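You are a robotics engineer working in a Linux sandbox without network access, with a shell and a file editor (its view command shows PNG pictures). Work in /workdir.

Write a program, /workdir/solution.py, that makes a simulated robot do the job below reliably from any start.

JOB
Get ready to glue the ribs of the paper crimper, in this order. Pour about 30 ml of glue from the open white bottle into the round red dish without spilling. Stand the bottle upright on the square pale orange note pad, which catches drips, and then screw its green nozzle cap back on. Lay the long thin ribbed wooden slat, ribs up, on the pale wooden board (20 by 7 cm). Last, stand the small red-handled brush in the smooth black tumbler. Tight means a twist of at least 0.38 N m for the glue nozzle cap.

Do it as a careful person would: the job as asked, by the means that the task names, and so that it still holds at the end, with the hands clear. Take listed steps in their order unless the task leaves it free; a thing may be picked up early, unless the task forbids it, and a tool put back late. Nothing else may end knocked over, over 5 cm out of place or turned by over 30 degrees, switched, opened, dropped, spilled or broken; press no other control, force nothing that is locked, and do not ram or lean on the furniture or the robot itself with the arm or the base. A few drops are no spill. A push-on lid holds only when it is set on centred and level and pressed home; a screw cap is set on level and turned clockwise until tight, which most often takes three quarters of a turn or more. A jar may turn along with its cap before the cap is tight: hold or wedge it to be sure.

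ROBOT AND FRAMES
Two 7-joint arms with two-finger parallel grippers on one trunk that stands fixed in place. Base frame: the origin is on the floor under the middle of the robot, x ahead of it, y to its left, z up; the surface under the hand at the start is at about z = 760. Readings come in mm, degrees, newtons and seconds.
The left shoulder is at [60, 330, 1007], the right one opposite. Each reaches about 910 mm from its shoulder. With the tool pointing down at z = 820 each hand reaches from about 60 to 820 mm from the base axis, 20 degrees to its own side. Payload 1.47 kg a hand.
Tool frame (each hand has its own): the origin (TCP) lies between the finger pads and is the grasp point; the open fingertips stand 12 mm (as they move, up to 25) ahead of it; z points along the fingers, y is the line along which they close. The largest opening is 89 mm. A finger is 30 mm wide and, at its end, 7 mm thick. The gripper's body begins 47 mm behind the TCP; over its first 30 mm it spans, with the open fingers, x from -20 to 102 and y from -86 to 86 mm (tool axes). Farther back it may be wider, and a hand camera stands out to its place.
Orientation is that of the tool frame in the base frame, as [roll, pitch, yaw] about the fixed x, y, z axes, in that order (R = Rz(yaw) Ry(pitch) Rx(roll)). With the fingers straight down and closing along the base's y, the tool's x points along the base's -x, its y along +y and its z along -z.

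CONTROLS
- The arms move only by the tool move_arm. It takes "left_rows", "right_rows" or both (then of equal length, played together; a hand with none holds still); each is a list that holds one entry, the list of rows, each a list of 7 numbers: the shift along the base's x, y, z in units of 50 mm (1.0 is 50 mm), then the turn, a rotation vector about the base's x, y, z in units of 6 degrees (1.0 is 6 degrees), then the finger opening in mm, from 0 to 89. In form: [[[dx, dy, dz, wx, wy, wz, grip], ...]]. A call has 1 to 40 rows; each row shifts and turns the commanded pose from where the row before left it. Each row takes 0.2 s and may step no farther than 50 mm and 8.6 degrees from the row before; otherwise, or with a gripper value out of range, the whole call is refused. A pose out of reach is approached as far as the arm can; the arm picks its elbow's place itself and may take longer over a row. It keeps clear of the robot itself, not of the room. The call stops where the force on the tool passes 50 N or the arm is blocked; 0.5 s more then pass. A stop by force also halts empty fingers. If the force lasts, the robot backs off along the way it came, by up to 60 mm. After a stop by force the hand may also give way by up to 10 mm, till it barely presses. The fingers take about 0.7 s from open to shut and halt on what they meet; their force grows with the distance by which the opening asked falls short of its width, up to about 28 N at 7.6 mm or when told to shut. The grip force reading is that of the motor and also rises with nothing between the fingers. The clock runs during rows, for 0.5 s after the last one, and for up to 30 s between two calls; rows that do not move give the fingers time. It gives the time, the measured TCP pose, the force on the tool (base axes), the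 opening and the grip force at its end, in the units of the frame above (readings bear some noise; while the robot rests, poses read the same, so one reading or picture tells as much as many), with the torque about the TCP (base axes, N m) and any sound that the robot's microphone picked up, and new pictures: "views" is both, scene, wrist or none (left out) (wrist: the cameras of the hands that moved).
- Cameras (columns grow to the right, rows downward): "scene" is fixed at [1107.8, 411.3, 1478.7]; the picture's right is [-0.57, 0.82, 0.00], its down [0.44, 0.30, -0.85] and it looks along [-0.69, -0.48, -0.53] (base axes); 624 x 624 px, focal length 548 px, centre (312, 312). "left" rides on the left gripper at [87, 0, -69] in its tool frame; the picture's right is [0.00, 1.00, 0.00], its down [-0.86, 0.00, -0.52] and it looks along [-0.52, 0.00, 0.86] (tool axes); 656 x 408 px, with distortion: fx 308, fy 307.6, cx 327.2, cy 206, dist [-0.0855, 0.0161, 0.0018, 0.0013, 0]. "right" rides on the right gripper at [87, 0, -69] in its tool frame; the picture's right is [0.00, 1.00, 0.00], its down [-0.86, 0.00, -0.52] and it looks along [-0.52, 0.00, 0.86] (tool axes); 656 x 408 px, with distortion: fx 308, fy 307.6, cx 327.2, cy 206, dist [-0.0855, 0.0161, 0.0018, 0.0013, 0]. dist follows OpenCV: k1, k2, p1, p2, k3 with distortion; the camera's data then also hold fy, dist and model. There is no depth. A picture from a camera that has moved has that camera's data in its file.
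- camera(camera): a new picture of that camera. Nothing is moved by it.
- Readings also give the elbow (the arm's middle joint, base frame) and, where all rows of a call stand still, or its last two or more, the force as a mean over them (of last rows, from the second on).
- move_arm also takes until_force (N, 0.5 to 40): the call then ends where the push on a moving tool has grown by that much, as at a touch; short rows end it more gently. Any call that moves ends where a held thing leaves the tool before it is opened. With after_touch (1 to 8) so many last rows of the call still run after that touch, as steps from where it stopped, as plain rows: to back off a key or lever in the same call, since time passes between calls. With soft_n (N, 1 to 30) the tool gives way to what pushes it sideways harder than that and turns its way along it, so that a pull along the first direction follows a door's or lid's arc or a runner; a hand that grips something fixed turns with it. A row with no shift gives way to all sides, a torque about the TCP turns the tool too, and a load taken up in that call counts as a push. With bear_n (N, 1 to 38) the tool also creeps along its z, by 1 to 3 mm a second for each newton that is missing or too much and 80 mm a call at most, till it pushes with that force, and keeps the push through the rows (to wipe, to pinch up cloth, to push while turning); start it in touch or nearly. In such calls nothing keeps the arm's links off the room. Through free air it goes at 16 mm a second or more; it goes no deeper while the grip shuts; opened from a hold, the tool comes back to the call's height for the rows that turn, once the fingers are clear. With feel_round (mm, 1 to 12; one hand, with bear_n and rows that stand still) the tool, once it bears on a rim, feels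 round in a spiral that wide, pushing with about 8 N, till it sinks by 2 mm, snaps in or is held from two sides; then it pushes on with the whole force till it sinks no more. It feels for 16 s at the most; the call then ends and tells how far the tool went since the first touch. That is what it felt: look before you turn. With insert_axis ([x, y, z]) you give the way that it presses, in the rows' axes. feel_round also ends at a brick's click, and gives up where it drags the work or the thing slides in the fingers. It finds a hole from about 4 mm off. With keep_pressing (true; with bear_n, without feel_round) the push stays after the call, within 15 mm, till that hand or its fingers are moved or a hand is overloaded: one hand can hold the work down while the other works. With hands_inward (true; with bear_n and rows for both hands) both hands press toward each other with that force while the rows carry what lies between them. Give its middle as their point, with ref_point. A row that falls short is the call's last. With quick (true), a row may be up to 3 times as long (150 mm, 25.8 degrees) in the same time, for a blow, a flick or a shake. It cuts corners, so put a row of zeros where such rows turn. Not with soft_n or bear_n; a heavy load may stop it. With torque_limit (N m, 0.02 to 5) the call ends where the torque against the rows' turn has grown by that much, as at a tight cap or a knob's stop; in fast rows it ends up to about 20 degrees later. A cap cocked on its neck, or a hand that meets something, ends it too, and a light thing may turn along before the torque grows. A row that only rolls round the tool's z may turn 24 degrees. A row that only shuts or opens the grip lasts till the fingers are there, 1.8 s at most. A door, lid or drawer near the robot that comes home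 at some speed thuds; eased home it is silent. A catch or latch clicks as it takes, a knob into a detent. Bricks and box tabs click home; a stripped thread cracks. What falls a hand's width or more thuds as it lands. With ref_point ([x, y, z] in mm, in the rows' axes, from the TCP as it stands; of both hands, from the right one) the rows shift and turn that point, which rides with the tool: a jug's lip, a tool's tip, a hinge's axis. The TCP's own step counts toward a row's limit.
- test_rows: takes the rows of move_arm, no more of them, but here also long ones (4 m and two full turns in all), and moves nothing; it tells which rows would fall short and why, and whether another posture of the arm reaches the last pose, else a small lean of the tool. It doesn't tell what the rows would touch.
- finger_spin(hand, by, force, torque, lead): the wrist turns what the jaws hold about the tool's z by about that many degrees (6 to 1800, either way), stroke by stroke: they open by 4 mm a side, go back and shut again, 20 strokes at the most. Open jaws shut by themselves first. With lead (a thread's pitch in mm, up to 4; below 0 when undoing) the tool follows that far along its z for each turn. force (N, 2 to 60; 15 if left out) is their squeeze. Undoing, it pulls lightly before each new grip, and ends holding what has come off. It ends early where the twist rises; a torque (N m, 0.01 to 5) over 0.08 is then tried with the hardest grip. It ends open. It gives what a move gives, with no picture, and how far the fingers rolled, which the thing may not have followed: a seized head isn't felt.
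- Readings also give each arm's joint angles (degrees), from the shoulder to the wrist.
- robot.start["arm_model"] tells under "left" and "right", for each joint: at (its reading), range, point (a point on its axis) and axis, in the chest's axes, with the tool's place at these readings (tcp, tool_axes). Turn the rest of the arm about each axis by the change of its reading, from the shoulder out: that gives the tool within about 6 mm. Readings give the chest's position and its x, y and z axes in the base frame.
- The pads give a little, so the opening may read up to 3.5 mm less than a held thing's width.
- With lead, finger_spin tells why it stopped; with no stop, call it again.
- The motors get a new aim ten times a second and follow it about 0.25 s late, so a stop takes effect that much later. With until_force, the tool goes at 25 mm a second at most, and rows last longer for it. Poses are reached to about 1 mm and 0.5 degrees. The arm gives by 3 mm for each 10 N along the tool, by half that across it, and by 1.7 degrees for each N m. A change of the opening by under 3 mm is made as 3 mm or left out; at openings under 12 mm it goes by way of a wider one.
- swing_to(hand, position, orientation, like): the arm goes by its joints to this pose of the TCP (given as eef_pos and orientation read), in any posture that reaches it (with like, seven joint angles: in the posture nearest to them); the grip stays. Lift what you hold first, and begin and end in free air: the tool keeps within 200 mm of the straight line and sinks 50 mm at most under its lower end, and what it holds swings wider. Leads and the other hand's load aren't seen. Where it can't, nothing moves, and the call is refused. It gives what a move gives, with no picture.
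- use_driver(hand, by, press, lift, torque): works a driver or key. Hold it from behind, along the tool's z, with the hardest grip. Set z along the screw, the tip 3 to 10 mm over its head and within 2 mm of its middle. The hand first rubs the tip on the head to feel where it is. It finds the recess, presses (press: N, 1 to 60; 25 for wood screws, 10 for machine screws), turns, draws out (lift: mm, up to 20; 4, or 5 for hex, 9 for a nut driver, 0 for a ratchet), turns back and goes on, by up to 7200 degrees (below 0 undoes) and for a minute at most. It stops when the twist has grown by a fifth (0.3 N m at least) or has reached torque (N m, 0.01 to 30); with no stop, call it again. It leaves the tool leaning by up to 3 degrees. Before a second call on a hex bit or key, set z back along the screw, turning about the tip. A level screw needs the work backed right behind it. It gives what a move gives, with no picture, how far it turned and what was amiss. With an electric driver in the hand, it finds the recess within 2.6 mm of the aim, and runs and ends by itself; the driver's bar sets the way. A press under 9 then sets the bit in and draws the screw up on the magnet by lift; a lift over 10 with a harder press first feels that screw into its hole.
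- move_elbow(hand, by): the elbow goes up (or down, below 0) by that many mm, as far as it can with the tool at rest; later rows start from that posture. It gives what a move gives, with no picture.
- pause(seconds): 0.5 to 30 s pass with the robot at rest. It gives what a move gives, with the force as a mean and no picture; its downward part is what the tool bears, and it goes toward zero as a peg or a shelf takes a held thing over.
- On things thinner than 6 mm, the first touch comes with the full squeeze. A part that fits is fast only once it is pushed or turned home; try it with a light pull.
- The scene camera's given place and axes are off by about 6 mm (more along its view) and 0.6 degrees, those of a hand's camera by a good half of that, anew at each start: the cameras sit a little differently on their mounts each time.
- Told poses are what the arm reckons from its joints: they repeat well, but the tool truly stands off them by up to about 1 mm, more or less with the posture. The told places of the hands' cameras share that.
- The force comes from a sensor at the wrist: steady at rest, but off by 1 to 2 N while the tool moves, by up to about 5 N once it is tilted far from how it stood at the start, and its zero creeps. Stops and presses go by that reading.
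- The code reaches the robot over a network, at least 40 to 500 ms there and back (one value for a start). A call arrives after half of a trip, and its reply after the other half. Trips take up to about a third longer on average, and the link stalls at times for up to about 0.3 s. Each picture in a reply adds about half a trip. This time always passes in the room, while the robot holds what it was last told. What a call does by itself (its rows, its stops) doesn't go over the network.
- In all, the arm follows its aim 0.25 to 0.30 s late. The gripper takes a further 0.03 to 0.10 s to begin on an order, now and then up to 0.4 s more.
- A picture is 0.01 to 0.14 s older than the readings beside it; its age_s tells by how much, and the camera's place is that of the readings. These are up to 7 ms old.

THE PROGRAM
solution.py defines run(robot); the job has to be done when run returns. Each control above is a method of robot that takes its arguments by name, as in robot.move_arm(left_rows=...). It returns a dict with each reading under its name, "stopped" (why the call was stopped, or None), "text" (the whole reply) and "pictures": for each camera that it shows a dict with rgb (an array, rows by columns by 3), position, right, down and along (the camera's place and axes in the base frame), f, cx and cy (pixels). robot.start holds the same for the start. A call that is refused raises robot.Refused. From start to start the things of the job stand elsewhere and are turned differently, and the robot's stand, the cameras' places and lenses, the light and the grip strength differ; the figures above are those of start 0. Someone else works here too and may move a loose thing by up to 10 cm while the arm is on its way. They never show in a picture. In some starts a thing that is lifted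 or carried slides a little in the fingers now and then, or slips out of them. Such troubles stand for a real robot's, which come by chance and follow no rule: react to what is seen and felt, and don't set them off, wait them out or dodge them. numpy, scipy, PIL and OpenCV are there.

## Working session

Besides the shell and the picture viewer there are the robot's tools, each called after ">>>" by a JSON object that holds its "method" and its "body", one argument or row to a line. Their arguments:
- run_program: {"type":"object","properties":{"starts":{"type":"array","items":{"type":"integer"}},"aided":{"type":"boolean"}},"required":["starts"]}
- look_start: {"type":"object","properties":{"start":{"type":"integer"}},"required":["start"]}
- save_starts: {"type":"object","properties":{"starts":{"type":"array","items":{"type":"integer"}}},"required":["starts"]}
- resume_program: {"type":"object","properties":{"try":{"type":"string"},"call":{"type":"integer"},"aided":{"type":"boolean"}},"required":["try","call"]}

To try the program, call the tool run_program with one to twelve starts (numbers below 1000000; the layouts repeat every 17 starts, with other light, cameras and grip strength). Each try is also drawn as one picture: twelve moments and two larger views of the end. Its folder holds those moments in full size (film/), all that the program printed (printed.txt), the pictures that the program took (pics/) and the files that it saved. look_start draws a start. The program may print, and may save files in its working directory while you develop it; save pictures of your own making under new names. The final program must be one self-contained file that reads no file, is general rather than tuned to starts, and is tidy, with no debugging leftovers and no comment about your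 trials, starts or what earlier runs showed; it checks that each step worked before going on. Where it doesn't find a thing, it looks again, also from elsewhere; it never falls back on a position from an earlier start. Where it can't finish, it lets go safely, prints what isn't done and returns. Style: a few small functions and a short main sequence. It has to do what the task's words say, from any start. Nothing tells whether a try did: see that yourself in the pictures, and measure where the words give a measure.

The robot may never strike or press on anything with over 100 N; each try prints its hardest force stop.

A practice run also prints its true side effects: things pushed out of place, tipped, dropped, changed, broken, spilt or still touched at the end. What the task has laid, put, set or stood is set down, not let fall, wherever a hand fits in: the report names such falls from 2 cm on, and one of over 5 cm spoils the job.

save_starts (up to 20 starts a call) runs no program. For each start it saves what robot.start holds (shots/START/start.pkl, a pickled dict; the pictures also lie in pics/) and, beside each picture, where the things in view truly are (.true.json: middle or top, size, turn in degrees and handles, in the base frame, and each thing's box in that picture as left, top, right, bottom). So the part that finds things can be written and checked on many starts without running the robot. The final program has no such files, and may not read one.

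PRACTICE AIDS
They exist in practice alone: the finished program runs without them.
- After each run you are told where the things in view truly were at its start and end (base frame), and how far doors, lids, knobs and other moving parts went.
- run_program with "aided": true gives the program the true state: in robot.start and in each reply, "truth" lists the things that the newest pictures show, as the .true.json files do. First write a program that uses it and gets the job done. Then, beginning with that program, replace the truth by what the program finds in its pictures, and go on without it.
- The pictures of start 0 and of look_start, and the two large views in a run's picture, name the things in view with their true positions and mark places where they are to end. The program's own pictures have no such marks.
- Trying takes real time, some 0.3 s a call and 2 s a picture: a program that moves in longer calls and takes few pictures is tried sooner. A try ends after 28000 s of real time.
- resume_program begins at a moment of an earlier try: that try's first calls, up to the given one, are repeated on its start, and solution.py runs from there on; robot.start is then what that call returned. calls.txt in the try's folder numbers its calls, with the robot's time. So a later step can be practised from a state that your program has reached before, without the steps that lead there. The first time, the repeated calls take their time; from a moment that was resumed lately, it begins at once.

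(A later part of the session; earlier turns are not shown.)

```bash
cd /workdir && cat src/c_vision.py src/d_bot.py
```

```text
# ---------------------------------------------------------------- seeing

FEATURES = ("green", "red", "black", "white", "orange", "pale", "brown")
MARGIN = 30
AREA = ((210, 830), (-470, 470))


def ramp(value, start, end):
    return ((value - start) / (end - start)).clip(0, 1)


def tones(rgb, blur):
    """Brightness, redness and blueness on a log scale, so that their contrasts do not depend on the light."""
    r, g, b = cv2.split(np.log(cv2.GaussianBlur(rgb, (0, 0), blur) + 12))
    return (r + g + b) / 3, r - g, b - g


def features(rgb, blur):
    """For each of the FEATURES a picture in which 1 is a clear contrast, and one of where the colour fits."""
    light, red, blue = tones(rgb, blur)
    return [(2.5 * ramp(red, 0.1, -0.4) * ramp(blue, 0.1, -0.1) * ramp(light, 2.9, 3.2), 1),
            (2.5 * ramp(red, 0.15, 0.7), 1),
            (3 * ramp(light, 5.0, 3.2) * ramp(abs(red), 0.5, 0.25), 1),
            (7 * blue, ramp(blue, -0.65, -0.5) * ramp(abs(red), 0.3, 0.2)),
            (7 * (light + blue), ramp(abs(red - 0.26), 0.16, 0.1) * ramp(abs(blue + 0.42), 0.25, 0.15) * ramp(light, 4.2, 4.6)),
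            (7 * (light + blue), ramp(abs(red - 0.11), 0.14, 0.1) * ramp(abs(blue + 0.45), 0.25, 0.15) * ramp(light, 4.2, 4.6)),
            (12 * red - 3 * light, ramp(abs(red - 0.22), 0.17, 0.1) * ramp(abs(blue + 0.58), 0.3, 0.18) * ramp(light, 4.2, 4.5))]


def fingertip(opening):
    return 25.5 - 13.5 * (opening / OPEN) ** 2.5


class View:
    """An undistorted picture and its camera. What the fingers hide, and all beyond the frame, reads as NaN."""

    def __init__(self, picture, position, tool=None, opening=OPEN):
        height, width = picture["rgb"].shape[:2]
        lens = np.array([[picture["f"], 0, picture["cx"]], [0, picture.get("fy", picture["f"]), picture["cy"]], [0, 0, 1]])
        wider = lens + [[0, 0, MARGIN], [0, 0, MARGIN], [0, 0, 0]]
        maps = cv2.initUndistortRectifyMap(lens, np.array(picture.get("dist", [0.0] * 5)), None, wider,
                                           (width + 2 * MARGIN, height + 2 * MARGIN), cv2.CV_32FC1)
        self.rgb = cv2.remap(picture["rgb"].astype(np.float32), *maps, cv2.INTER_LINEAR, borderMode=cv2.BORDER_REPLICATE)
        self.position, self.focal = np.array(position), picture["f"]
        self.matrix = wider @ np.array([picture[axis] for axis in ("right", "down", "along")])
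        hidden = ((maps[0] < 0) | (maps[0] > width - 1) | (maps[1] < 0) | (maps[1] > height - 1)).astype(np.uint8)
        for side in (1, -1) if tool else ():
            tip = fingertip(opening) + 1
            corners = np.array([(x, side * (opening / 2 + y), tip + z) for x in (-16, 16)
                                for y, z in ((0, 0), (9, 0), (0, -70), (17, -33), (60, -80))])
            outline = self.project(tool.place(corners))
            cv2.fillConvexPoly(hidden, cv2.convexHull(outline.astype(np.int32)), 1)
        hidden[[0, -1]] = 1
        self.veil, self.stacks = np.where(hidden, np.nan, 0).astype(np.float32), {}

    def project(self, points):
        rays = (points - self.position) @ self.matrix.T
        return (rays[..., :2] / rays[..., 2:].clip(1e-3)).clip(-5000, 5000).astype(np.float32)

    def read(self, image, points):
        """What an image of this view shows at the points (rows by columns by 3)."""
        return cv2.remap(image + self.veil, self.project(points), None, cv2.INTER_LINEAR, borderValue=np.nan)

    def contrasts(self, model, positions, axes, spread):
        """For each pose and edge of a model, from -1 to 1, how clearly the edge shows; NaN where it is hidden."""
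        blur = 0.7 if spread < 2.5 else 1.8
        if blur not in self.stacks:
            layers = [(image + self.veil, np.broadcast_to(np.float32(fits), image.shape)) for image, fits in features(self.rgb, blur)]
            self.stacks[blur] = [np.vstack(images) for images in zip(*layers)]
        eyes = turned(np.swapaxes(axes, -1, -2), self.position - positions)
        front, back = (eyes @ normal.T > (model.point * normal).sum(1) for normal in (model.front, model.back))
        shown = np.flatnonzero((front != back).any(0))
        if not len(shown):
            return np.zeros((len(positions), 0))
        part, rows = Model(*(field[shown] for field in model)), len(self.veil)
        cameras = np.concatenate([self.matrix @ axes, ((positions - self.position) @ self.matrix.T)[..., None]], 2)

        def read(stack, offset):
            points = np.c_[part.point + column(offset) * part.outward, np.ones(len(shown))].astype(np.float32)
            u, v, depth = (cameras[:, i].astype(np.float32) @ points.T for i in range(3))
            depth = depth.clip(1e-3)
            v = (v / depth).clip(0, rows - 1) + np.float32(part.feature * rows)
            return cv2.remap(self.stacks[blur][stack], (u / depth).clip(-2, 5000), v, cv2.INTER_LINEAR, borderValue=np.nan)

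        inward, outward = np.minimum(part.room, spread + 1.2 * length(eyes).mean() / self.focal).T
        contrast = np.tanh(read(0, -inward) - read(0, outward))
        return np.where((front != back)[:, shown], np.minimum(contrast, 1.2 * read(1, -inward) - 0.2), np.nan)


# ---------------------------------------------------------------- models

Model = namedtuple("Model", "point outward front back room feature")
Model.__doc__ = """Points on edges. One shows where just one of its two faces (front, back: their normals) is
turned to the camera. Its feature is then higher inside than outside, within the room that it has on either side."""


def edges(feature, point, outward, front=UP, back=0 * UP, room=(9, 9)):
    point = np.reshape(point, (-1, 3)).astype(float)
    vectors = [np.broadcast_to(vector, point.shape) for vector in (outward, front, back)]
    return Model(point, *vectors, np.tile(room, (len(point), 1)), np.full(len(point), FEATURES.index(feature)))


def join(*models):
    return Model(*(np.concatenate(parts) for parts in zip(*models)))


def line(feature, start, end, count, outward, **how):
    return edges(feature, np.linspace(start, end, count), outward, **how)


def oval(reach, z, count=24, offset=0):
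    """Points round an ellipse with these half axes, and its normals."""
    around = level((np.arange(count) + offset) * 360 / count)
    a, b = np.broadcast_to(reach, 2)
    normals = around * [b, a, 0]
    return around * [a, b, 0] + z * UP, normals / column(length(normals))


def box(a, b, z):
    """Points round a rectangle with these half sides, and its normals."""
    sides = [(level(turn), level(turn + 90), *((a, b) if turn % 180 == 0 else (b, a))) for turn in (0, 90, 180, 270)]
    places = [(far * normal + along * across + z * UP, normal) for normal, across, far, half in sides
              for along in np.linspace(3 - half, half - 3, int(half / 12) + 7)]
    return tuple(np.array(places).transpose(1, 0, 2))


def crease(feature, section, below, above, **how):
    """The outline where two faces meet all round; below and above are the elevations of their normals."""
    points, normals = section
    front, back = (np.cos(angle) * normals + np.sin(angle) * UP for angle in np.radians([below, above]))
    return edges(feature, points, normals, front, back, **how)


def flanks(feature, reaches, heights, **how):
    """The outline at the sides of a round body whose half axes change evenly between two heights."""
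    parts = []
    for share in np.linspace(0.2, 0.8, 2 + int(np.ptp(heights) / 30)):
        reach, z = (np.multiply(pair[0], 1 - share) + np.multiply(pair[1], share) for pair in (reaches, heights))
        slope = (np.mean(reaches[0]) - np.mean(reaches[1])) / np.ptp(heights)
        parts.append(edges(feature, *oval(reach, z), *(oval(reach, z, offset=half)[1] + slope * UP for half in (-0.5, 0.5)), **how))
    return join(*parts)


def drum(feature, radius, low, high, **how):
    return join(crease(feature, oval(radius, low), -90, 0, **how), crease(feature, oval(radius, high), 0, 90, **how),
                flanks(feature, (radius, radius), (low, high), **how))


def mirrored(feature, start, end, count, outward=(0, 1, 0), **how):
    """A straight edge and its mirror image at the other side of y = 0."""
    return join(*(line(feature, flip * start, flip * end, count, flip * outward, **how) for flip in np.array([[1, 1, 1], [1, -1, 1]])))


def border(feature, section, outward):
    """The near half of a line round a body, at which its colour ends."""
    return edges(feature, section[0], outward, section[1] - 0.3 * UP, room=(6, 9))


def hoop(feature, outer, inner, low, high):
    """A flat ring round a neck that hides its far part."""
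    points, normals = oval(outer, (low + high) / 2)
    how = {"front": normals + UP, "room": ((outer - inner) / 2, 9)}
    rise = (high - low) / 2 * UP
    return join(edges(feature, points - rise / 2, normals - 0.3 * UP, **how), edges(feature, points * [inner / outer, inner / outer, 1] + rise / 2, 0.3 * UP - normals, **how))


BODY = (29, 20)
RING = hoop("green", 15.2, 11.5, 108, 110.5)
MODELS = {
    "bottle": join(RING, border("green", oval(BODY, 54), -UP), border("green", oval(BODY, 69), UP),
                   crease("white", oval(BODY, 2), -90, 0), crease("white", oval(BODY, 77), 0, 20),
                   flanks("white", (BODY, BODY), (0, 53)), flanks("white", (BODY, (17.5, 12)), (74, 106))),
    "cap": join(drum("green", 14.5, 0, 15.5), flanks("green", (4.3, 1.3), (26, 46), room=(2, 9)), border("green", oval(1.3, 46, 6), UP)),
    "dish": join(crease("red", oval(42, 1), -90, 0), flanks("red", (41, 45.5), (0, 46)), edges("white", *oval(42.5, 46.5)),
                 edges("red", *oval(45.5, 46), room=(1.5, 9))),
    "pad": edges("orange", *box(38, 38, 10)),
    "tumbler": join(crease("black", oval(36.3, 125, 36), 0, 90), flanks("black", (34, 36.3), (50, 125))),
    "board": edges("pale", *box(100, 30, 12)),
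    "slat": join(mirrored("brown", (-120, 7.8, 4), (120, 7.8, 4), 16, room=(1.5, 9)),
                 mirrored("brown", (-112, 1.5, 4), (112, 1.5, 4), 8, room=(1.5, 1.7)),
                 mirrored("brown", (-105, 4.8, 4), (105, 4.8, 4), 10, (0, -1, 0), room=(1.5, 1.7)),
                 *(line("brown", (end * 124, -6.3, 4), (end * 124, 6.3, 4), 3, (end, 0, 0)) for end in (1, -1))),
    "brush": join(mirrored("red", (-78, 2.9, 4), (-40, 4.8, 5), 4, room=(3, 9)), mirrored("red", (-28, 5, 5), (28, 4.3, 5), 5, room=(3, 9)),
                  *(line("red", (x, -1.5, 6), (x, 1.5, 6), 3, (np.sign(x), 0, 0)) for x in (-82, 33)),
                  *(line("white", (x, -4, 8), (x, 4, 8), 3, (np.sign(x - 47), 0, 0)) for x in (33, 61))),
}
YAWS = {"bottle": (180, 45), "pad": (90, 10), "board": (180, 6), "slat": (180, 4), "brush": (360, 8)}
RIM = join(edges("white", *oval(42.5, 46.5, 72), room=(1.5, 1.5)), edges("red", *oval(45.5, 46, 72), room=(1.2, 9)))
FINGER_MODEL = join(*(mirrored("black", start, end, 8, outward, front=[1, 0, 0], room=(2, 9)) for start, end, outward in (
    ((15, 45.5, 9.7), (15, 50.5, 9.7), (0.7, 0, 0.7)), ((12.5, 44.4, 9.7), (-11.5, 44.4, 9.7), (0, -0.7, 0.7)),
    ((-14.6, 44.4, 7), (-14.6, 44.4, -17), (-0.7, -0.7, 0)), ((15, 51.4, 8), (15, 51.4, -5), (0.7, 0.7, 0)))))


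# ---------------------------------------------------------------- fitting

Fit = namedtuple("Fit", "pose score count")
DOUBT = 20


def match(views, model, positions, axes, spread):
    """How well a model shows at each of these poses (1 is perfect, 0 not at all), and by how many points."""
    total, count = np.zeros(len(positions)), np.zeros(len(positions))
    for view in views:
        off_centre = abs(view.project(positions) - np.divide(view.veil.shape[::-1], 2))
        near = np.flatnonzero((off_centre < (450, 320)).all(1) | (len(positions) < 999))
        for i in np.array_split(near, len(near) // 2000 + 1) if len(near) else ():
            contrasts = view.contrasts(model, positions[i], axes[i], spread)
            total[i] += np.nansum(contrasts, 1)
            count[i] += np.isfinite(contrasts).sum(1)
    return total / (count + DOUBT), count


def refine(views, model, pose, reach, rounds=9, count=160):
    """The best pose near this one; reach is how far to look, in shifts along and turns about the model's axes."""
    def poses(steps):
        return pose @ Pose(steps[:, :3], turn_matrix(steps[:, 3:]))

    reach, cloud = np.array(reach, float), RANDOM.normal(0, 0.5, (5 * count, 6))
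    for spread in np.geomspace(np.clip(reach[:3].max() / 2, 1, 4), 0.3, rounds):
        score = match(views, model, *poses(cloud * reach), spread)[0] - 0.01 * (cloud ** 2).sum(1)
        best = cloud[np.argsort(-score)[:12]]
        cloud = best[RANDOM.integers(6, size=count)] + RANDOM.normal(0, 0.2, (count, 12)) @ (best - best.mean(0))
        cloud += RANDOM.normal(0, 0.01, cloud.shape)
    positions, axes = poses(best[:5].mean(0, keepdims=True) * reach)
    return Fit(Pose(positions[0], axes[0]), *(value[0] for value in match(views, model, positions, axes, 0.8)))


def polish(views, model, pose, turn):
    """Cameras disagree by a few mm, so each view gets a fit of its own, and these are pooled."""
    fits = [refine([view], model, pose, (4, 4, 0, 0, 0, turn), 6) for view in views]
    evidence = np.array([fit.score * (fit.count + DOUBT) for fit in fits])
    weights, count = evidence.clip(0.01) ** 2, sum(fit.count for fit in fits)
    position = np.average([fit.pose.position for fit in fits], 0, weights)
    axes = Rotation.from_matrix([fit.pose.axes for fit in fits]).mean(weights).as_matrix()
    return Fit(Pose(position, axes), evidence.sum() / (count + DOUBT), count)


def find(views, name, area=AREA, z=TABLE):
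    """The best fit of a thing that stands or lies in its usual way within an area."""
    model, (period, step) = MODELS[name], YAWS.get(name, (0, 0))
    bold = Model(*(field[model.room[:, 1] > 4] for field in model))
    grids = np.meshgrid(np.arange(*area[0], 7.0), np.arange(*area[1], 7.0), [z], np.arange(0, period, step) if step else [0])
    guesses = np.stack(grids, -1).reshape(-1, 4)
    for part, spread, keep in ((Model(*(field[::3] for field in bold)), 4, 6000), (bold, 4, 1000), (model, 2, 1000)):
        guesses = guesses + RANDOM.uniform(-0.5, 0.5, guesses.shape) * [7, 7, 0, step]
        score = match(views, part, guesses[:, :3], upright(guesses[:, 3]), spread)[0]
        best = guesses[np.argsort(-score)[:min(keep, len(score) // 10)]]
        guesses = np.repeat(best, 8, 0)
    fits = []
    while len(best) and len(fits) < 4:
        fit = refine(views, model, Pose(best[0, :3], upright(best[0, 3])), (np.ptp(model.point[:, 0]) / 8 + 4, 8, 0, 0, 0, step))
        fits.append(polish(views, model, fit.pose, step / 3) if len(views) > 1 else fit)
        same = (abs((best[:, :3] - fit.pose.position) @ fit.pose.axes) < model.point.max(0) + 5).all(1)
        best = best[1:][~(same & (level(best[:, 3]) @ fit.pose.axes[:, 0] > 0.9 if period > 180 else same))[1:]]
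    return max(fits, key=lambda fit: fit.score)


DISH_RADIUS, DISH_FLOOR, PUDDLE_DEPTH = 38.0, 9.3, 5.0


def glue_amount(view, dish):
    """The ml of glue in the dish, by its bright edge, which first spreads over the floor and then climbs the wall."""
    way = np.arange(6, DISH_RADIUS + 16, 0.2)
    radius, depth = np.minimum(way, DISH_RADIUS), PUDDLE_DEPTH + (way - DISH_RADIUS).clip(0)
    around = level(bearing(dish.position - view.position) + np.r_[-50:-13, 14:51])
    shore = dish.position + column(DISH_FLOOR + depth) * UP + radius[:, None] * around[:, None]
    light = view.read(tones(view.rgb, 0.7)[0], shore)
    drop = np.nan_to_num(light[:, :-10] - light[:, 10:])
    edge, strength = np.argmax(drop, 1) + 5, drop.max(1)
    return np.median(np.where(strength > 0.1, np.pi * radius[edge] ** 2 * depth[edge] / 1000, 0))


# ---------------------------------------------------------------- other things on the table

CELL, CORNER, CELLS = 7.0, np.array([120.0, -700.0, TABLE]), (120, 200, 30)


def clutter_distance(views, posts):
    """A function that gives the distance of points from things that stand up from the table, save the posts.

    A place is taken if no view sees bare table through it, and two see something where another sees table."""
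    places = CORNER + CELL * np.stack(np.indices(CELLS), -1)
    strange = []
    for view in views:
        light, red, blue = tones(view.rgb, 1.2)
        wood, glare = (abs(red - 0.16) < 0.19) & (blue < -0.2) & (light > 4.0), (light > 5.35) & (abs(red) < 0.15)
        strange.append(np.float32(~wood & ~glare))
    bare = ndimage.binary_erosion(np.any([view.read(image, places[:, :, 0]) == 0 for view, image in zip(views, strange)], 0))
    taken = np.zeros(CELLS, bool)
    for k in range(3, 22):
        seen = np.array([view.read(image, places[:, :, k]) for view, image in zip(views, strange)])
        grounds = [view.position + (places[:, :, k] - view.position) / (1 - k * CELL / (view.position[2] - TABLE)) for view in views]
        behind = np.array([ndimage.map_coordinates(bare, ((ground - CORNER) / CELL)[..., :2].transpose(2, 0, 1), order=0) for ground in grounds])
        possible = ~(seen < 0.5).any(0) & (seen > 0.5).any(0) & (post_gap(places[:, :, 0], posts) > 25)
        sure = ndimage.binary_opening(possible & (((seen > 0.5) & behind).sum(0) >= 2), np.ones((2, 2)))
        taken[:, :, :k + 1] |= ndimage.binary_dilation(sure, np.ones((3, 3)), 16, possible)[..., None]
    field = CELL * (ndimage.distance_transform_edt(~taken) - 0.5) if taken.any() else np.full(CELLS, 999.0)
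    return lambda points: ndimage.map_coordinates(field, np.moveaxis((points - CORNER) / CELL, -1, 0), order=1, cval=999.0)


# ---------------------------------------------------------------- driving the robot

Held = namedtuple("Held", "hand grasp")


class Things(dict):
    def __missing__(self, name):
        raise Trouble(f"the {name} was not found")


class Bot:
    """The robot with its newest readings, and what it knows of the things and of the job."""

    def __init__(self, robot):
        self.robot, self.reading = robot, dict(robot.start)
        self.arms = {hand: Arm(robot.start, hand) for hand in HANDS}
        self.grip, self.mounts = {hand: OPEN for hand in HANDS}, {hand: [] for hand in HANDS}
        self.things, self.held = Things(), {}
        self.glue, self.cap_turn, self.tight = 0.0, 0.0, False
        self.clutter = lambda points: np.full(points.shape[:-1], 999.0)

    def call(self, control, **arguments):
        try:
            self.reading.update(getattr(self.robot, control)(**arguments))
        except self.robot.Refused as refusal:
            raise Trouble(f"{control} was refused: {refusal}") from refusal

    def pose(self, hand):
        axes = Rotation.from_euler("xyz", self.reading[hand + "_orientation"], degrees=True).as_matrix()
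        return Pose(np.array(self.reading[hand + "_eef_pos"], float), axes)

    def joints(self, hand):
        return np.array(self.reading[hand + "_joint angles"], float)

    def width(self, hand):
        return self.reading[hand + "_width"]

    def load(self, hand):
        return next((name for name, held in self.held.items() if held.hand == hand), None)

    def where(self, name):
        if name not in self.held:
            return self.things[name]
        return self.pose(self.held[name].hand) @ self.held[name].grasp.inverse()

    def posts(self, names):
        standing = [(self.things[name].position, POSTS[name]) for name in names if name in self.things and name not in self.held]
        return [(x, y, radius, z + height) for (x, y, z), posts in standing for radius, height in posts if z < TABLE + 50]

    def hull(self, hand, joints=None):
        """Centres and radii of spheres that cover an arm and its load."""
        joints, name = self.joints(hand) if joints is None else joints, self.load(hand)
        (centres,), radii, _ = self.arms[hand].hull(joints[None], self.width(hand))
        if name is None:
            return centres, radii
        return np.r_[centres, self.where(name).place(LOAD_BALLS[name][:, :3])], np.r_[radii, LOAD_BALLS[name][:, 3]]

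    def move(self, hand, *poses, step=40, turn=8, **options):
        """Moves along straight legs and tells why it was stopped, if it was. Without options, it has to arrive."""
        rows = []
        for start, end in zip((self.pose(hand),) + poses, poses):
            shift, spin = end.position - start.position, turn_between(start.axes, end.axes)
            count = int(max(length(shift) / step, length(spin) / turn)) + 1
            rows += [[*(shift / count / 50).tolist(), *(spin / count / 6).tolist(), float(self.grip[hand])]] * count
        for first in range(0, len(rows), 40):
            self.call("move_arm", **{hand + "_rows": [rows[first:first + 40]]}, **options)
            if self.reading["stopped"]:
                break
        miss = poses[-1].inverse() @ self.pose(hand)
        arrived = length(miss.position) < 8 and length(turn_between(np.eye(3), miss.axes)) < 4
        stop = self.reading["stopped"] or ""
        require("left the tool" not in stop, f"the {hand} hand has lost what it held")
        require(options or arrived, f"the {hand} hand did not arrive {stop}")
        return stop

    def jaws(self, hand, opening):
        self.grip[hand] = opening
        self.call("move_arm", **{hand + "_rows": [[[0, 0, 0, 0, 0, 0, float(opening)]]]})

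    def view(self, hand):
        """A new picture. The first ones also tell, by the open fingers in them, where the camera truly sits."""
        self.call("camera", camera=hand)
        picture, tool = self.reading["pictures"][hand], self.pose(hand)
        if len(self.mounts[hand]) < 3:
            told = View(picture, picture["position"])
            fingers = refine([told], FINGER_MODEL, tool, (6, 6, 6, 0, 0, 0), 12).pose
            self.mounts[hand].append((told.position - fingers.position) @ tool.axes)
        position = tool.position + tool.axes @ np.median(self.mounts[hand], 0)
        return View(picture, position) if self.load(hand) else View(picture, position, tool, self.width(hand))

    def plans(self, hands, route, options, swing=True, count=600, **how):
        """The ways to follow a route with one of these hands, the best first."""
        found = [Plan(cost, hand, *rest) for hand in hands for cost, *rest in Planner(self, hand, **how).search(route, options, swing, count)]
        require(found, "no way was found that is in reach and clear")
        return sorted(found, key=lambda plan: plan.cost)

    def begin(self, route, plans):
        """Swings to the beginning of a route by the first of the plans that the robot accepts, and gives that plan."""
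        for plan in plans[:8]:
            start = route(**plan.choice).take[0]
            angles = Rotation.from_matrix(start.axes).as_euler("xyz", degrees=True)
            with suppress(Trouble):
                self.call("swing_to", hand=plan.hand, position=start.position.tolist(), orientation=angles.tolist(),
                          like=plan.first.tolist())
                require(length(self.pose(plan.hand).position - start.position) < 10, "the swing was cut short")
                return plan
        raise Trouble("the arm cannot swing there")

    def swing(self, hands, route, options, **how):
        return self.begin(route, self.plans(hands, route, options, **how))
```

```bash
cd /workdir && cat src/e_routes.py
```

```text
# ---------------------------------------------------------------- routes
# Each gives a function from free choices (numbers, or arrays of them) to a Route, and the values of those choices.

HEADINGS = np.arange(-180, 180, 10)
CAMERA = Pose(np.array([87.0, 0, -69]), turn_matrix(-31 * LEFT))
BOTTLE_HEIGHTS, BOTTLE_REACH = [0, 72, 108, 109, 126], [29, 29, 13, 15, 11.5]
NECK_TOP, CAP_SEAT = 126, 114
PAD_TOP, BOARD_TOP, TUMBLER_FLOOR, BRUSH_END = 10, 12, 5, 82.5
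SAFE_TILT = 55
APPROACH = 100


def approach(pose, back=APPROACH):
    """The poses that lead from high above, and then along the fingers, to a grasp."""
    before = pose.back(back)
    return [Pose(before.position.clip((0, -999, HOVER), (620, 999, 9999)), pose.axes), before, pose]


def hold_of(bot, name, grasp):
    """Where a thing is, and the tool's pose in its frame: this one, unless it is held already."""
    return bot.where(name), bot.held[name].grasp if name in bot.held else grasp


def transfer(bot, name, grasp, height, path, back, dislike):
    """Takes a thing unless it is held, lifts it, carries it along a path and leaves it at the end."""
    source, grasp = hold_of(bot, name, grasp)
    carry = [pose @ grasp for pose in [source.at(TABLE + height)] + path]
    return Route([] if name in bot.held else approach(source @ grasp), carry, approach(carry[-1], back)[1::-1], grasp, dislike)


def pouring(dish, heading, tilt, skew):
    """The pose of the bottle with its lip over the dish's middle, as low as the dish's rim and the table allow."""
    heights = np.arange(NECK_TOP + 1)
    bulge = np.interp(heights, BOTTLE_HEIGHTS, BOTTLE_REACH) - BOTTLE_REACH[-1]
    sine, cosine = np.sin(np.radians(tilt)), np.cos(np.radians(tilt))
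    behind, below = (NECK_TOP - heights) * sine - bulge * cosine, (NECK_TOP - heights) * cosine + bulge * sine
    lip = Pose(np.max(np.clip(109 - behind, 25, 58) + below) * UP, turn_matrix(tilt * LEFT))
    return dish.facing(heading) @ lip @ Pose(-np.array([BOTTLE_REACH[-1], 0, NECK_TOP]), upright(-skew))


def bottle_route(bot, by_dish):
    """Takes the bottle across its flat sides, and carries it to the pad, straight or by way of the dish."""
    def route(side, skew, pitch, spout, stand):
        source, grasp = hold_of(bot, "bottle", Pose(56 * UP, attitude(side + skew, pitch)))
        goal, path, heading = bot.things["pad"].raised(PAD_TOP).facing(stand - grasp.heading), [], (source @ grasp).heading
        if by_dish:
            path = [pouring(bot.things["dish"], spout, tilt, grasp.heading) for tilt in (0, SAFE_TILT, SAFE_TILT, 80, 105)]
            path[:2] = path[0].at(TABLE + 150), path[1].raised(40)
            path += path[2::-1]
        turns = abs(wrap(spout - heading)) + abs(wrap(stand - spout)) if by_dish else abs(wrap(stand - heading))
        return transfer(bot, "bottle", grasp, 150, path + [goal.at(TABLE + 150), goal], 70,
                        (skew / 20) ** 2 + abs(pitch - 25) / 30 + turns / 600)
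    return route, {"side": [0, 180], "skew": np.arange(-30, 31, 5), "pitch": [20, 25, 30, 35], "spout": HEADINGS, "stand": HEADINGS}


def hold_route(bot, sides=(0, 180)):
    """Holds the standing bottle low and by the fingertips, which leaves room above it for the other hand."""
    def route(side, skew, pitch):
        bottle, grasp = bot.things["bottle"], Pose(np.array([-10, 0, 52]), attitude(0 * pitch, pitch))
        return Route(approach(bottle.facing(bottle.yaw + side + skew) @ grasp), dislike=(skew / 12) ** 2 + abs(pitch - 15) / 3)
    return route, {"side": sides, "skew": np.arange(-30, 31, 5), "pitch": [12, 15, 18]}


CAP_GRASP = Pose(26.5 * UP, attitude(0, 90))


def cap_route(bot):
    def route(heading):
        return transfer(bot, "cap", Pose(0 * UP, upright(heading)) @ CAP_GRASP, 200, [], 0, 0)
    return route, {"heading": HEADINGS}


def screw_route(bot, hold):
    """Comes down on the neck and makes a stroke, with the camera away from the holding hand's or straight over it."""
    def route(side):
        seat, heading = bot.things["bottle"].raised(CAP_SEAT), hold.heading + side
        return Route(approach(seat.facing(heading + 45) @ CAP_GRASP) + [seat.facing(heading - 45) @ CAP_GRASP])
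    return route, {"side": [0, 180]}


def slat_route(bot):
    def route(side, along, lean, end, slide, height):
        board = bot.things["board"]
        goal = board.facing(board.yaw + end) @ Pose(column(slide) * AHEAD + BOARD_TOP * UP, np.eye(3))
        grasp = Pose(column(along) * AHEAD + 24.5 * UP, attitude(side, 90 + lean))
        return transfer(bot, "slat", grasp, height, [goal.at(TABLE + height), goal], 40,
                        (along / 60) ** 2 + abs(lean) / 3 + (slide / 15) ** 2 + height / 100)
    return route, {"side": [0, 180], "along": np.arange(-80, 81, 10), "lean": [0, 0, 0, -3, 3, -6, 6, -12, 12], "end": [0, 180],
                   "slide": [0, 0, 0, -10, 10, -20, 20], "height": [30, 60, 100, 150, 190]}


def brush_route(bot):
    """Takes the brush by its metal band and stands it up with the bristles on top."""
    def route(side, lean, heading):
        grasp = Pose(np.array([47, 0, 5]), attitude(side, 90 + np.where(side, -lean, lean))).back(20)
        goal = Pose(bot.things["tumbler"].position + (TUMBLER_FLOOR + BRUSH_END) * UP, attitude(heading, 0))
        goal = goal @ Pose(-5 * UP, np.eye(3))
        return transfer(bot, "brush", grasp, 260, [goal.raised(150), goal], 50, abs(lean - 10) / 20)
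    return route, {"side": [0, 180], "lean": [0, 5, 10, 15, 20, 25], "heading": HEADINGS}


def lookout_route(bot, hand, point):
    """Points a camera at a place, with a line of sight past the other arm and the tall things."""
    centres, radii = bot.hull(other_hand(hand))

    def route(heading, pitch, distance):
        eye = Pose(point, attitude(heading, pitch)).back(column(distance))
        sight = eye.place(np.linspace(0, distance - 90, 12, axis=-1)[..., None] * UP)
        gap = np.minimum(ball_gap(sight, np.zeros(12), centres, radii), post_gap(sight, bot.posts(POSTS)).min(-1))
        return Route([eye @ CAMERA.inverse()], dislike=6 * lack(gap.clip(-20), 45) + distance / 400)
    return route, {"heading": HEADINGS, "pitch": [40, 50, 60], "distance": [330, 400, 470, 540, 610]}
```

```bash
cd /workdir && cat src/f_steps.py
```

```text
# ---------------------------------------------------------------- looking about

STATIONS = np.array([(640, 170, 1030), (480, 150, 1030), (330, 250, 1030)])
PARKING = np.array([330, 500, 1100])
BASES = {"bottle": ("pad", PAD_TOP, (36, 36)), "cap": ("bottle", CAP_SEAT, (6, 6)), "slat": ("board", BOARD_TOP, (100, 30))}
FOUND, SEEN = 0.4, 0.25


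def go_to(bot, hand, position, pitch):
    def route(heading):
        return Route([Pose(position, attitude(heading, pitch))], dislike=abs(heading) / 30)
    bot.swing([hand], route, {"heading": np.arange(-20, 21, 10)}, count=200)


def park(bot, hand):
    place = PARKING * [1, bot.arms[hand].sign, 1]
    if length(bot.pose(hand).position - place) > 10:
        go_to(bot, hand, place, 90)


def offset(pose, base):
    """How far a pose is from the middle of a base, along and across that."""
    return abs((base.inverse() @ pose).position[:2])


def locate(bot, views, name):
    """Notes where a thing is: on the base where it belongs, or else on the table."""
    fit = find(views, name)
    if name in BASES and BASES[name][0] in bot.things.keys() - bot.held.keys():
        base, height, extent = bot.things[BASES[name][0]], *BASES[name][1:]
        on_top = find(views, name, base.position[:2, None] + [-50, 50], base.position[2] + height)
        if on_top.score > max(SEEN, 0.8 * fit.score) and all(offset(on_top.pose, base) < extent):
            bot.things[name] = on_top.pose
            return
    if fit.score > FOUND:
        bot.things[name] = fit.pose


def survey(bot, spread):
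    """Looks over the table with the free hands, from places that vary by spread, and notes where the things are."""
    free, views = [hand for hand in HANDS if not bot.load(hand)], []
    for station in STATIONS:
        for side in HANDS:
            hand = side if side in free else other_hand(side)
            with suppress(Trouble):
                go_to(bot, hand, station * [1, bot.arms[side].sign, 1] + spread * RANDOM.uniform((-1, -1, 0), 1), 60)
                views.append(bot.view(hand))
    for hand in free:
        park(bot, hand)
    for name in ("pad", "board", "dish", "tumbler", "bottle", "cap", "slat", "brush"):
        if name not in bot.held:
            locate(bot, views, name)
    if "bottle" not in bot.held:
        bot.things["bottle"] = refine(views, MODELS["bottle"], bot.things["bottle"], (2, 2, 0, 0, 0, 60)).pose
    bot.clutter = clutter_distance(views, bot.posts(POSTS))


def watch(bot, hand, name, slack=7):
    """Checks that a thing is still where it was, and notes its place more exactly."""
    fit = refine([bot.view(hand)], MODELS[name], bot.things[name], (9, 9, 0, 0, 0, 3))
    require(fit.score > SEEN and length(offset(fit.pose, bot.things[name])) < slack, f"the {name} is not where it was")
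    bot.things[name] = fit.pose


def stand_by(bot, hand, point):
    """Brings a free hand to where it sees a place that the working hand's own camera cannot see."""
    bot.swing([hand], *lookout_route(bot, hand, point), count=400)


def regard(bot, name):
    """Checks that a thing is still held, and notes how it sits in the fingers; gives the view."""
    hand = bot.held[name].hand
    view = bot.view(hand)
    require(bot.width(hand) > GRIPS[name].least, f"the {name} has slipped out")
    slid, swung = (refine([view], MODELS[name], bot.where(name), (6, 3, 6, 0, tilt, 0), 12) for tilt in (0, 12))
    fit = swung if swung.score > slid.score + 0.06 else slid
    if fit.score > SEEN:
        bot.held[name] = Held(hand, fit.pose.inverse() @ bot.pose(hand))
    return view


# ---------------------------------------------------------------- handling things

Grip = namedtuple("Grip", "opening least most flat")
GRIPS = {"bottle": Grip(OPEN, 36, 52, False), "cap": Grip(56, 26, 32, False),
         "slat": Grip(36, 16, 23, True), "brush": Grip(36, 12, 19, True)}


def touch_down(bot, hand, goal, slack=7):
    """Lowers a hand till it bears on something, which has to be at about the goal."""
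    early = bot.move(hand, goal.raised(slack + 3), step=5, until_force=5)
    touched = not early and bot.move(hand, goal.raised(-slack), step=2, until_force=3)
    require(touched, f"the {hand} hand met something too soon" if early else f"the {hand} hand met nothing")


def seize(bot, hand, name, route, choice):
    """Closes in on a thing, looking at it anew on the way, and shuts the fingers on it."""
    grip = GRIPS[name]
    for back in (APPROACH, 65, 35, 15 * grip.flat):
        watch(bot, hand, name)
        bot.grip[hand] = grip.opening
        bot.move(hand, route(**choice).take[-1].back(back), step=30)
    if grip.flat:
        touch_down(bot, hand, route(**choice).take[-1])
    bot.jaws(hand, 0)
    require(grip.least < bot.width(hand) < grip.most, f"the fingers did not close on the {name}")


def take(bot, name, route, options, hands=HANDS, count=600, **how):
    """Picks a thing up unless it is held, and lifts it; gives the hand and the choice for the rest of the route."""
    how.update(handled=name, opening=GRIPS[name].opening, count=count)
    if name in bot.held:
        _, hand, choice, *_ = bot.plans([bot.held[name].hand], route, options, swing=False, **how)[0]
    else:
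        _, hand, choice, *_ = bot.swing(hands, route, options, **how)
        seize(bot, hand, name, route, choice)
        planned = route(**choice)
        bot.held[name] = Held(hand, planned.grasp @ planned.take[-1].inverse() @ bot.pose(hand))
    bot.move(hand, route(**choice).carry[0], step=25)
    regard(bot, name)
    return hand, choice


def release(bot, hand, name, back):
    """Opens the fingers and draws them back."""
    bot.things[name] = bot.where(name)
    bot.held.pop(name, None)
    bot.jaws(hand, GRIPS[name].opening + 6 * GRIPS[name].flat)
    bot.move(hand, bot.pose(hand).back(back), step=20)


def clear_away(bot, hand):
    """Takes an empty hand up and to its side."""
    pose = bot.pose(hand)
    bot.move(hand, pose.at(max(pose.position[2], HOVER)))
    bot.jaws(hand, OPEN)
    park(bot, hand)


def put_back(bot, name):
    """Sets a thing down where it was taken from."""
    def route(turn):
        goal = bot.things[name].facing(bot.things[name].yaw + turn)
        return transfer(bot, name, None, 200, [goal.at(TABLE + 200), goal], 70, abs(turn) / 90)
    hand, choice = take(bot, name, route, {"turn": HEADINGS})
    bot.move(hand, route(**choice).carry[-2], route(**choice).carry[-1].raised(40), step=25, turn=6)
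    touch_down(bot, hand, route(**choice).carry[-1], 12)
    release(bot, hand, name, 70)
    clear_away(bot, hand)


def rests_on_base(bot, name, extent):
    """Whether a thing is on top of its base, and this near the middle of that."""
    if name in bot.held or name not in bot.things or BASES[name][0] not in bot.things:
        return False
    pose, base, height = bot.things[name], bot.things[BASES[name][0]], BASES[name][1]
    return abs(pose.position[2] - base.position[2] - height) < 5 and all(offset(pose, base) < extent)


# ---------------------------------------------------------------- the glue

DOSE, AFTERFLOW = 30.0, 1.5


def is_poured(bot):
    return bot.glue > DOSE - AFTERFLOW


def pour_glue(bot):
    route, options = bottle_route(bot, by_dish=True)
    hand, choice = take(bot, "bottle", route, options, count=1500, into="dish")

    def tip(tilt, lift=0, turn=6):
        grasp = bot.held["bottle"].grasp
        bot.move(hand, pouring(bot.things["dish"], choice["spout"], tilt, grasp.heading).raised(lift) @ grasp, step=25, turn=turn)

    bot.move(hand, route(**choice).carry[1], step=25, turn=6)
    over_dish = bot.pose(hand)
    try:
        for lift in (40, 0):
            tip(SAFE_TILT, lift)
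            watch(bot, hand, "dish")
        regard(bot, "bottle")
        meter_out(bot, hand, tip)
    finally:
        tip(SAFE_TILT)
        bot.call("pause", seconds=3)
        tip(SAFE_TILT, 40)
        bot.move(hand, over_dish, step=25, turn=6)


def meter_out(bot, hand, tip):
    """Tilts the bottle on, slowly once the glue runs, till the dish holds the dose."""
    tilt, amounts, dish = SAFE_TILT, [0, 0], bot.things["dish"]
    while not is_poured(bot):
        require(tilt < 110, "no more glue comes out")
        tilt += 0.4 if bot.glue > 6 else 1.5
        tip(tilt, turn=0.5)
        view = bot.view(hand)
        dish = refine([view], RIM, dish, (3, 3, 2, 0, 0, 0), 16).pose
        amounts.append(glue_amount(view, dish))
        bot.glue = np.median(amounts[-3:])


def is_on_pad(bot):
    return rests_on_base(bot, "bottle", 16)


def stand_bottle(bot):
    route, options = bottle_route(bot, by_dish=False)
    hand, choice = take(bot, "bottle", route, options)
    helper = other_hand(hand)
    bot.move(hand, route(**choice).carry[-2], route(**choice).carry[-1].raised(60), step=25, turn=6)
    stand_by(bot, helper, bot.things["pad"].raised(PAD_TOP).position)
    watch(bot, helper, "pad")
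    regard(bot, "bottle")
    touch_down(bot, hand, route(**choice).carry[-1])
    watch(bot, helper, "pad")
    require(all(offset(bot.where("bottle"), bot.things["pad"]) < 10), "the bottle is not in the middle of the pad")
    release(bot, hand, "bottle", 70)
    bot.things["bottle"] = bot.things["bottle"].at(TABLE + PAD_TOP).facing(bot.things["bottle"].yaw)
    watch(bot, hand, "bottle", 12)
    require(is_on_pad(bot), "the bottle does not stand on the pad")
    park(bot, helper)
    clear_away(bot, hand)


# ---------------------------------------------------------------- the cap

TWIST = 0.5
AT_NECK = {"handled": "bottle", "opening": 40, "room": 15}


def is_capped(bot):
    return rests_on_base(bot, "cap", 6)


def is_tight(bot):
    return is_capped(bot) and bot.tight


def plan_holds(bot):
    """The ways for a free hand to hold the bottle so that the other can reach its neck, the best first."""
    found = []
    for hand, side in [(hand, side) for hand in HANDS for side in (0, 180) if not bot.load(hand)]:
        with suppress(Trouble):
            route, options = hold_route(bot, [side])
            plan = bot.plans([hand], route, options, count=400, handled="bottle")[0]
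            screw = bot.plans([other_hand(hand)], *screw_route(bot, route(**plan.choice).take[-1]), beside=plan.last, **AT_NECK)[0]
            found.append(plan._replace(cost=plan.cost + screw.cost))
    require(found, "the hands cannot both reach the bottle")
    return sorted(found, key=lambda plan: plan.cost)


def screw_cap(bot):
    if not is_capped(bot):
        capper = other_hand(plan_holds(bot)[0].hand)
        take(bot, "cap", *cap_route(bot), hands=[capper])
        park(bot, capper)
    hold = hold_route(bot)[0]
    _, holder, choice, *_ = bot.begin(hold, plan_holds(bot))
    seize(bot, holder, "bottle", hold, choice)
    watch(bot, holder, "bottle")
    capper = other_hand(holder)
    heading = bot.pose(holder).heading + bot.swing([capper], *screw_route(bot, bot.pose(holder)), **AT_NECK).choice["side"]
    if "cap" in bot.held:
        set_cap_on(bot, capper, heading)
    tighten(bot, capper, heading)
    bot.move(capper, bot.pose(capper).raised(APPROACH), step=20)
    clear_away(bot, capper)
    release(bot, holder, "bottle", APPROACH)
    for name in ("bottle", "cap"):
        watch(bot, holder, name)
    require(is_capped(bot), "the cap is not on the bottle")
    clear_away(bot, holder)


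def set_cap_on(bot, hand, heading):
    """Lowers the cap over the neck, feeling round if it lands on the rim, and lets it rest there."""
    def over_neck(height):
        grasp = bot.held["cap"].grasp
        return bot.things["bottle"].raised(height).facing(heading - grasp.heading) @ grasp

    def is_seated():
        return bot.where("cap").position[2] - bot.things["bottle"].position[2] < NECK_TOP - 5

    for gap in (30, 10):
        bot.move(hand, over_neck(NECK_TOP + gap), step=20)
        ring = refine([regard(bot, "cap")], RING, bot.things["bottle"], (5, 5, 0, 0, 0, 0))
        require(ring.score > SEEN, "the bottle's neck does not show")
        bot.things["bottle"] = ring.pose
    bot.move(hand, over_neck(NECK_TOP + 5))
    touched = bot.move(hand, over_neck(CAP_SEAT - 3), step=2, until_force=3)
    if not is_seated():
        bot.move(hand, bot.pose(hand), bear_n=8, feel_round=5)
    require(touched and is_seated(), "the cap does not settle on the neck")
    bot.jaws(hand, AT_NECK["opening"])
    del bot.held["cap"]
    bot.cap_turn, bot.tight = 0.0, False


def stroke(bot, hand, heading, angle, pace):
    """Grips the cap, turns it clockwise by the angle or till it resists, and lets go; tells whether it resisted."""
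    start, end = (bot.things["cap"].raised(1).facing(heading + way * angle / 2) @ CAP_GRASP for way in (1, -1))
    bot.move(hand, start.at(bot.pose(hand).position[2]), start, step=20)
    bot.jaws(hand, 0)
    require(GRIPS["cap"].least < bot.width(hand) < GRIPS["cap"].most, "the fingers did not close on the cap")
    stop = bot.move(hand, Pose(bot.pose(hand).position, end.axes), turn=pace, bear_n=5, torque_limit=TWIST)
    bot.cap_turn += wrap(start.yaw - bot.pose(hand).yaw)
    bot.jaws(hand, AT_NECK["opening"])
    return "torque" in stop


def tighten(bot, hand, heading):
    """Turns the cap on till it twice withstands the twist. If it binds early, it is cocked and is turned back."""
    bot.things["cap"], bot.grip[hand], stops = bot.things["bottle"].raised(CAP_SEAT), AT_NECK["opening"], 0
    for _ in range(14):
        stops = stops + 1 if stroke(bot, hand, heading, 90, 2 if stops else 5) else 0
        if stops and bot.cap_turn < 100:
            stops = 0
            stroke(bot, hand, heading, -90, 5)
        if stops == 2:
            bot.tight = True
            return
    raise Trouble("the cap does not get tight")


# ---------------------------------------------------------------- the slat and the brush

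def is_on_board(bot):
    return rests_on_base(bot, "slat", (45, 12))


def lay_slat(bot):
    route, options = slat_route(bot)
    hand, choice = take(bot, "slat", route, options)
    bot.move(hand, route(**choice).carry[-2], step=30)
    regard(bot, "slat")
    for height in (50, 20):
        watch(bot, hand, "board")
        bot.move(hand, route(**choice).carry[-1].raised(height), step=25)
    watch(bot, hand, "board")
    touch_down(bot, hand, route(**choice).carry[-1])
    release(bot, hand, "slat", APPROACH)
    bot.things["slat"] = bot.things["slat"].at(TABLE + BOARD_TOP).facing(bot.things["slat"].yaw)
    for name in ("slat", "board"):
        watch(bot, hand, name, 12)
    require(is_on_board(bot), "the slat does not lie on the board")
    clear_away(bot, hand)


def is_in_tumbler(bot):
    return "brush" in bot.things.keys() - bot.held.keys() and bot.things["brush"].position[2] > TABLE + BRUSH_END / 2


def stand_brush(bot):
    route, options = brush_route(bot)
    hand, choice = take(bot, "brush", route, options, into="tumbler")
    helper = other_hand(hand)
    bot.move(hand, route(**choice).carry[-2], step=30)
    stand_by(bot, helper, bot.things["tumbler"].raised(125).position)
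    watch(bot, helper, "tumbler")
    regard(bot, "brush")
    bot.move(hand, route(**choice).carry[-2])
    touch_down(bot, hand, route(**choice).carry[-1], 10)
    watch(bot, helper, "tumbler")
    require(length(offset(bot.where("brush"), bot.things["tumbler"])) < 25, "the brush is not in the tumbler")
    release(bot, hand, "brush", 50)
    bot.view(helper)
    park(bot, helper)
    clear_away(bot, hand)


# ---------------------------------------------------------------- the job

Step = namedtuple("Step", "do is_done words")
STEPS = [Step(pour_glue, is_poured, "pour the glue into the dish"),
         Step(stand_bottle, is_on_pad, "stand the bottle on the pad"),
         Step(screw_cap, is_tight, "screw the cap on tight"),
         Step(lay_slat, is_on_board, "lay the slat on the board"),
         Step(stand_brush, is_in_tumbler, "stand the brush in the tumbler")]
ROUNDS = 14


def steps_left(bot):
    return [step for step in STEPS if not step.is_done(bot)]


def back_off(bot):
    """Takes the hands out of the work, the higher one first; what they still carry, they keep."""
    for hand in sorted(HANDS, key=lambda hand: -bot.pose(hand).position[2]):
        name, pose = bot.load(hand), bot.pose(hand)
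        if name and bot.width(hand) < GRIPS[name].least:
            del bot.held[name]
        with suppress(Trouble):
            if bot.load(hand):
                bot.move(hand, pose.at(max(pose.position[2], HOVER + 50 * (name == "brush"))), step=25)
                continue
            bot.jaws(hand, np.clip(bot.width(hand) + 16, bot.grip[hand], OPEN))
            if pose.position[2] < HOVER - 10:
                bot.move(hand, pose.back(70), step=20)
            clear_away(bot, hand)


def unload(bot, names):
    """Puts these things back if they are still held."""
    for name in bot.held.keys() & names:
        try:
            put_back(bot, name)
        except Trouble as trouble:
            print(f"Putting the {name} back: {trouble}.")
            back_off(bot)


def run(robot):
    """Looks, does the steps that are left, and looks again, till a look shows that the job is done."""
    bot = Bot(robot)
    for number in range(ROUNDS):
        carried = list(bot.held)
        try:
            survey(bot, min(10 * number, 50))
            if not steps_left(bot):
                print(f"Done, with about {bot.glue + AFTERFLOW:.0f} ml of glue in the dish.")
                return
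            for step in steps_left(bot):
                step.do(bot)
        except Trouble as trouble:
            print(f"Beginning again: {trouble}.")
            back_off(bot)
            unload(bot, carried)
    unload(bot, list(bot.held))
    print("Not done:", "; ".join(step.words for step in steps_left(bot)) or "the last look over the table")
```

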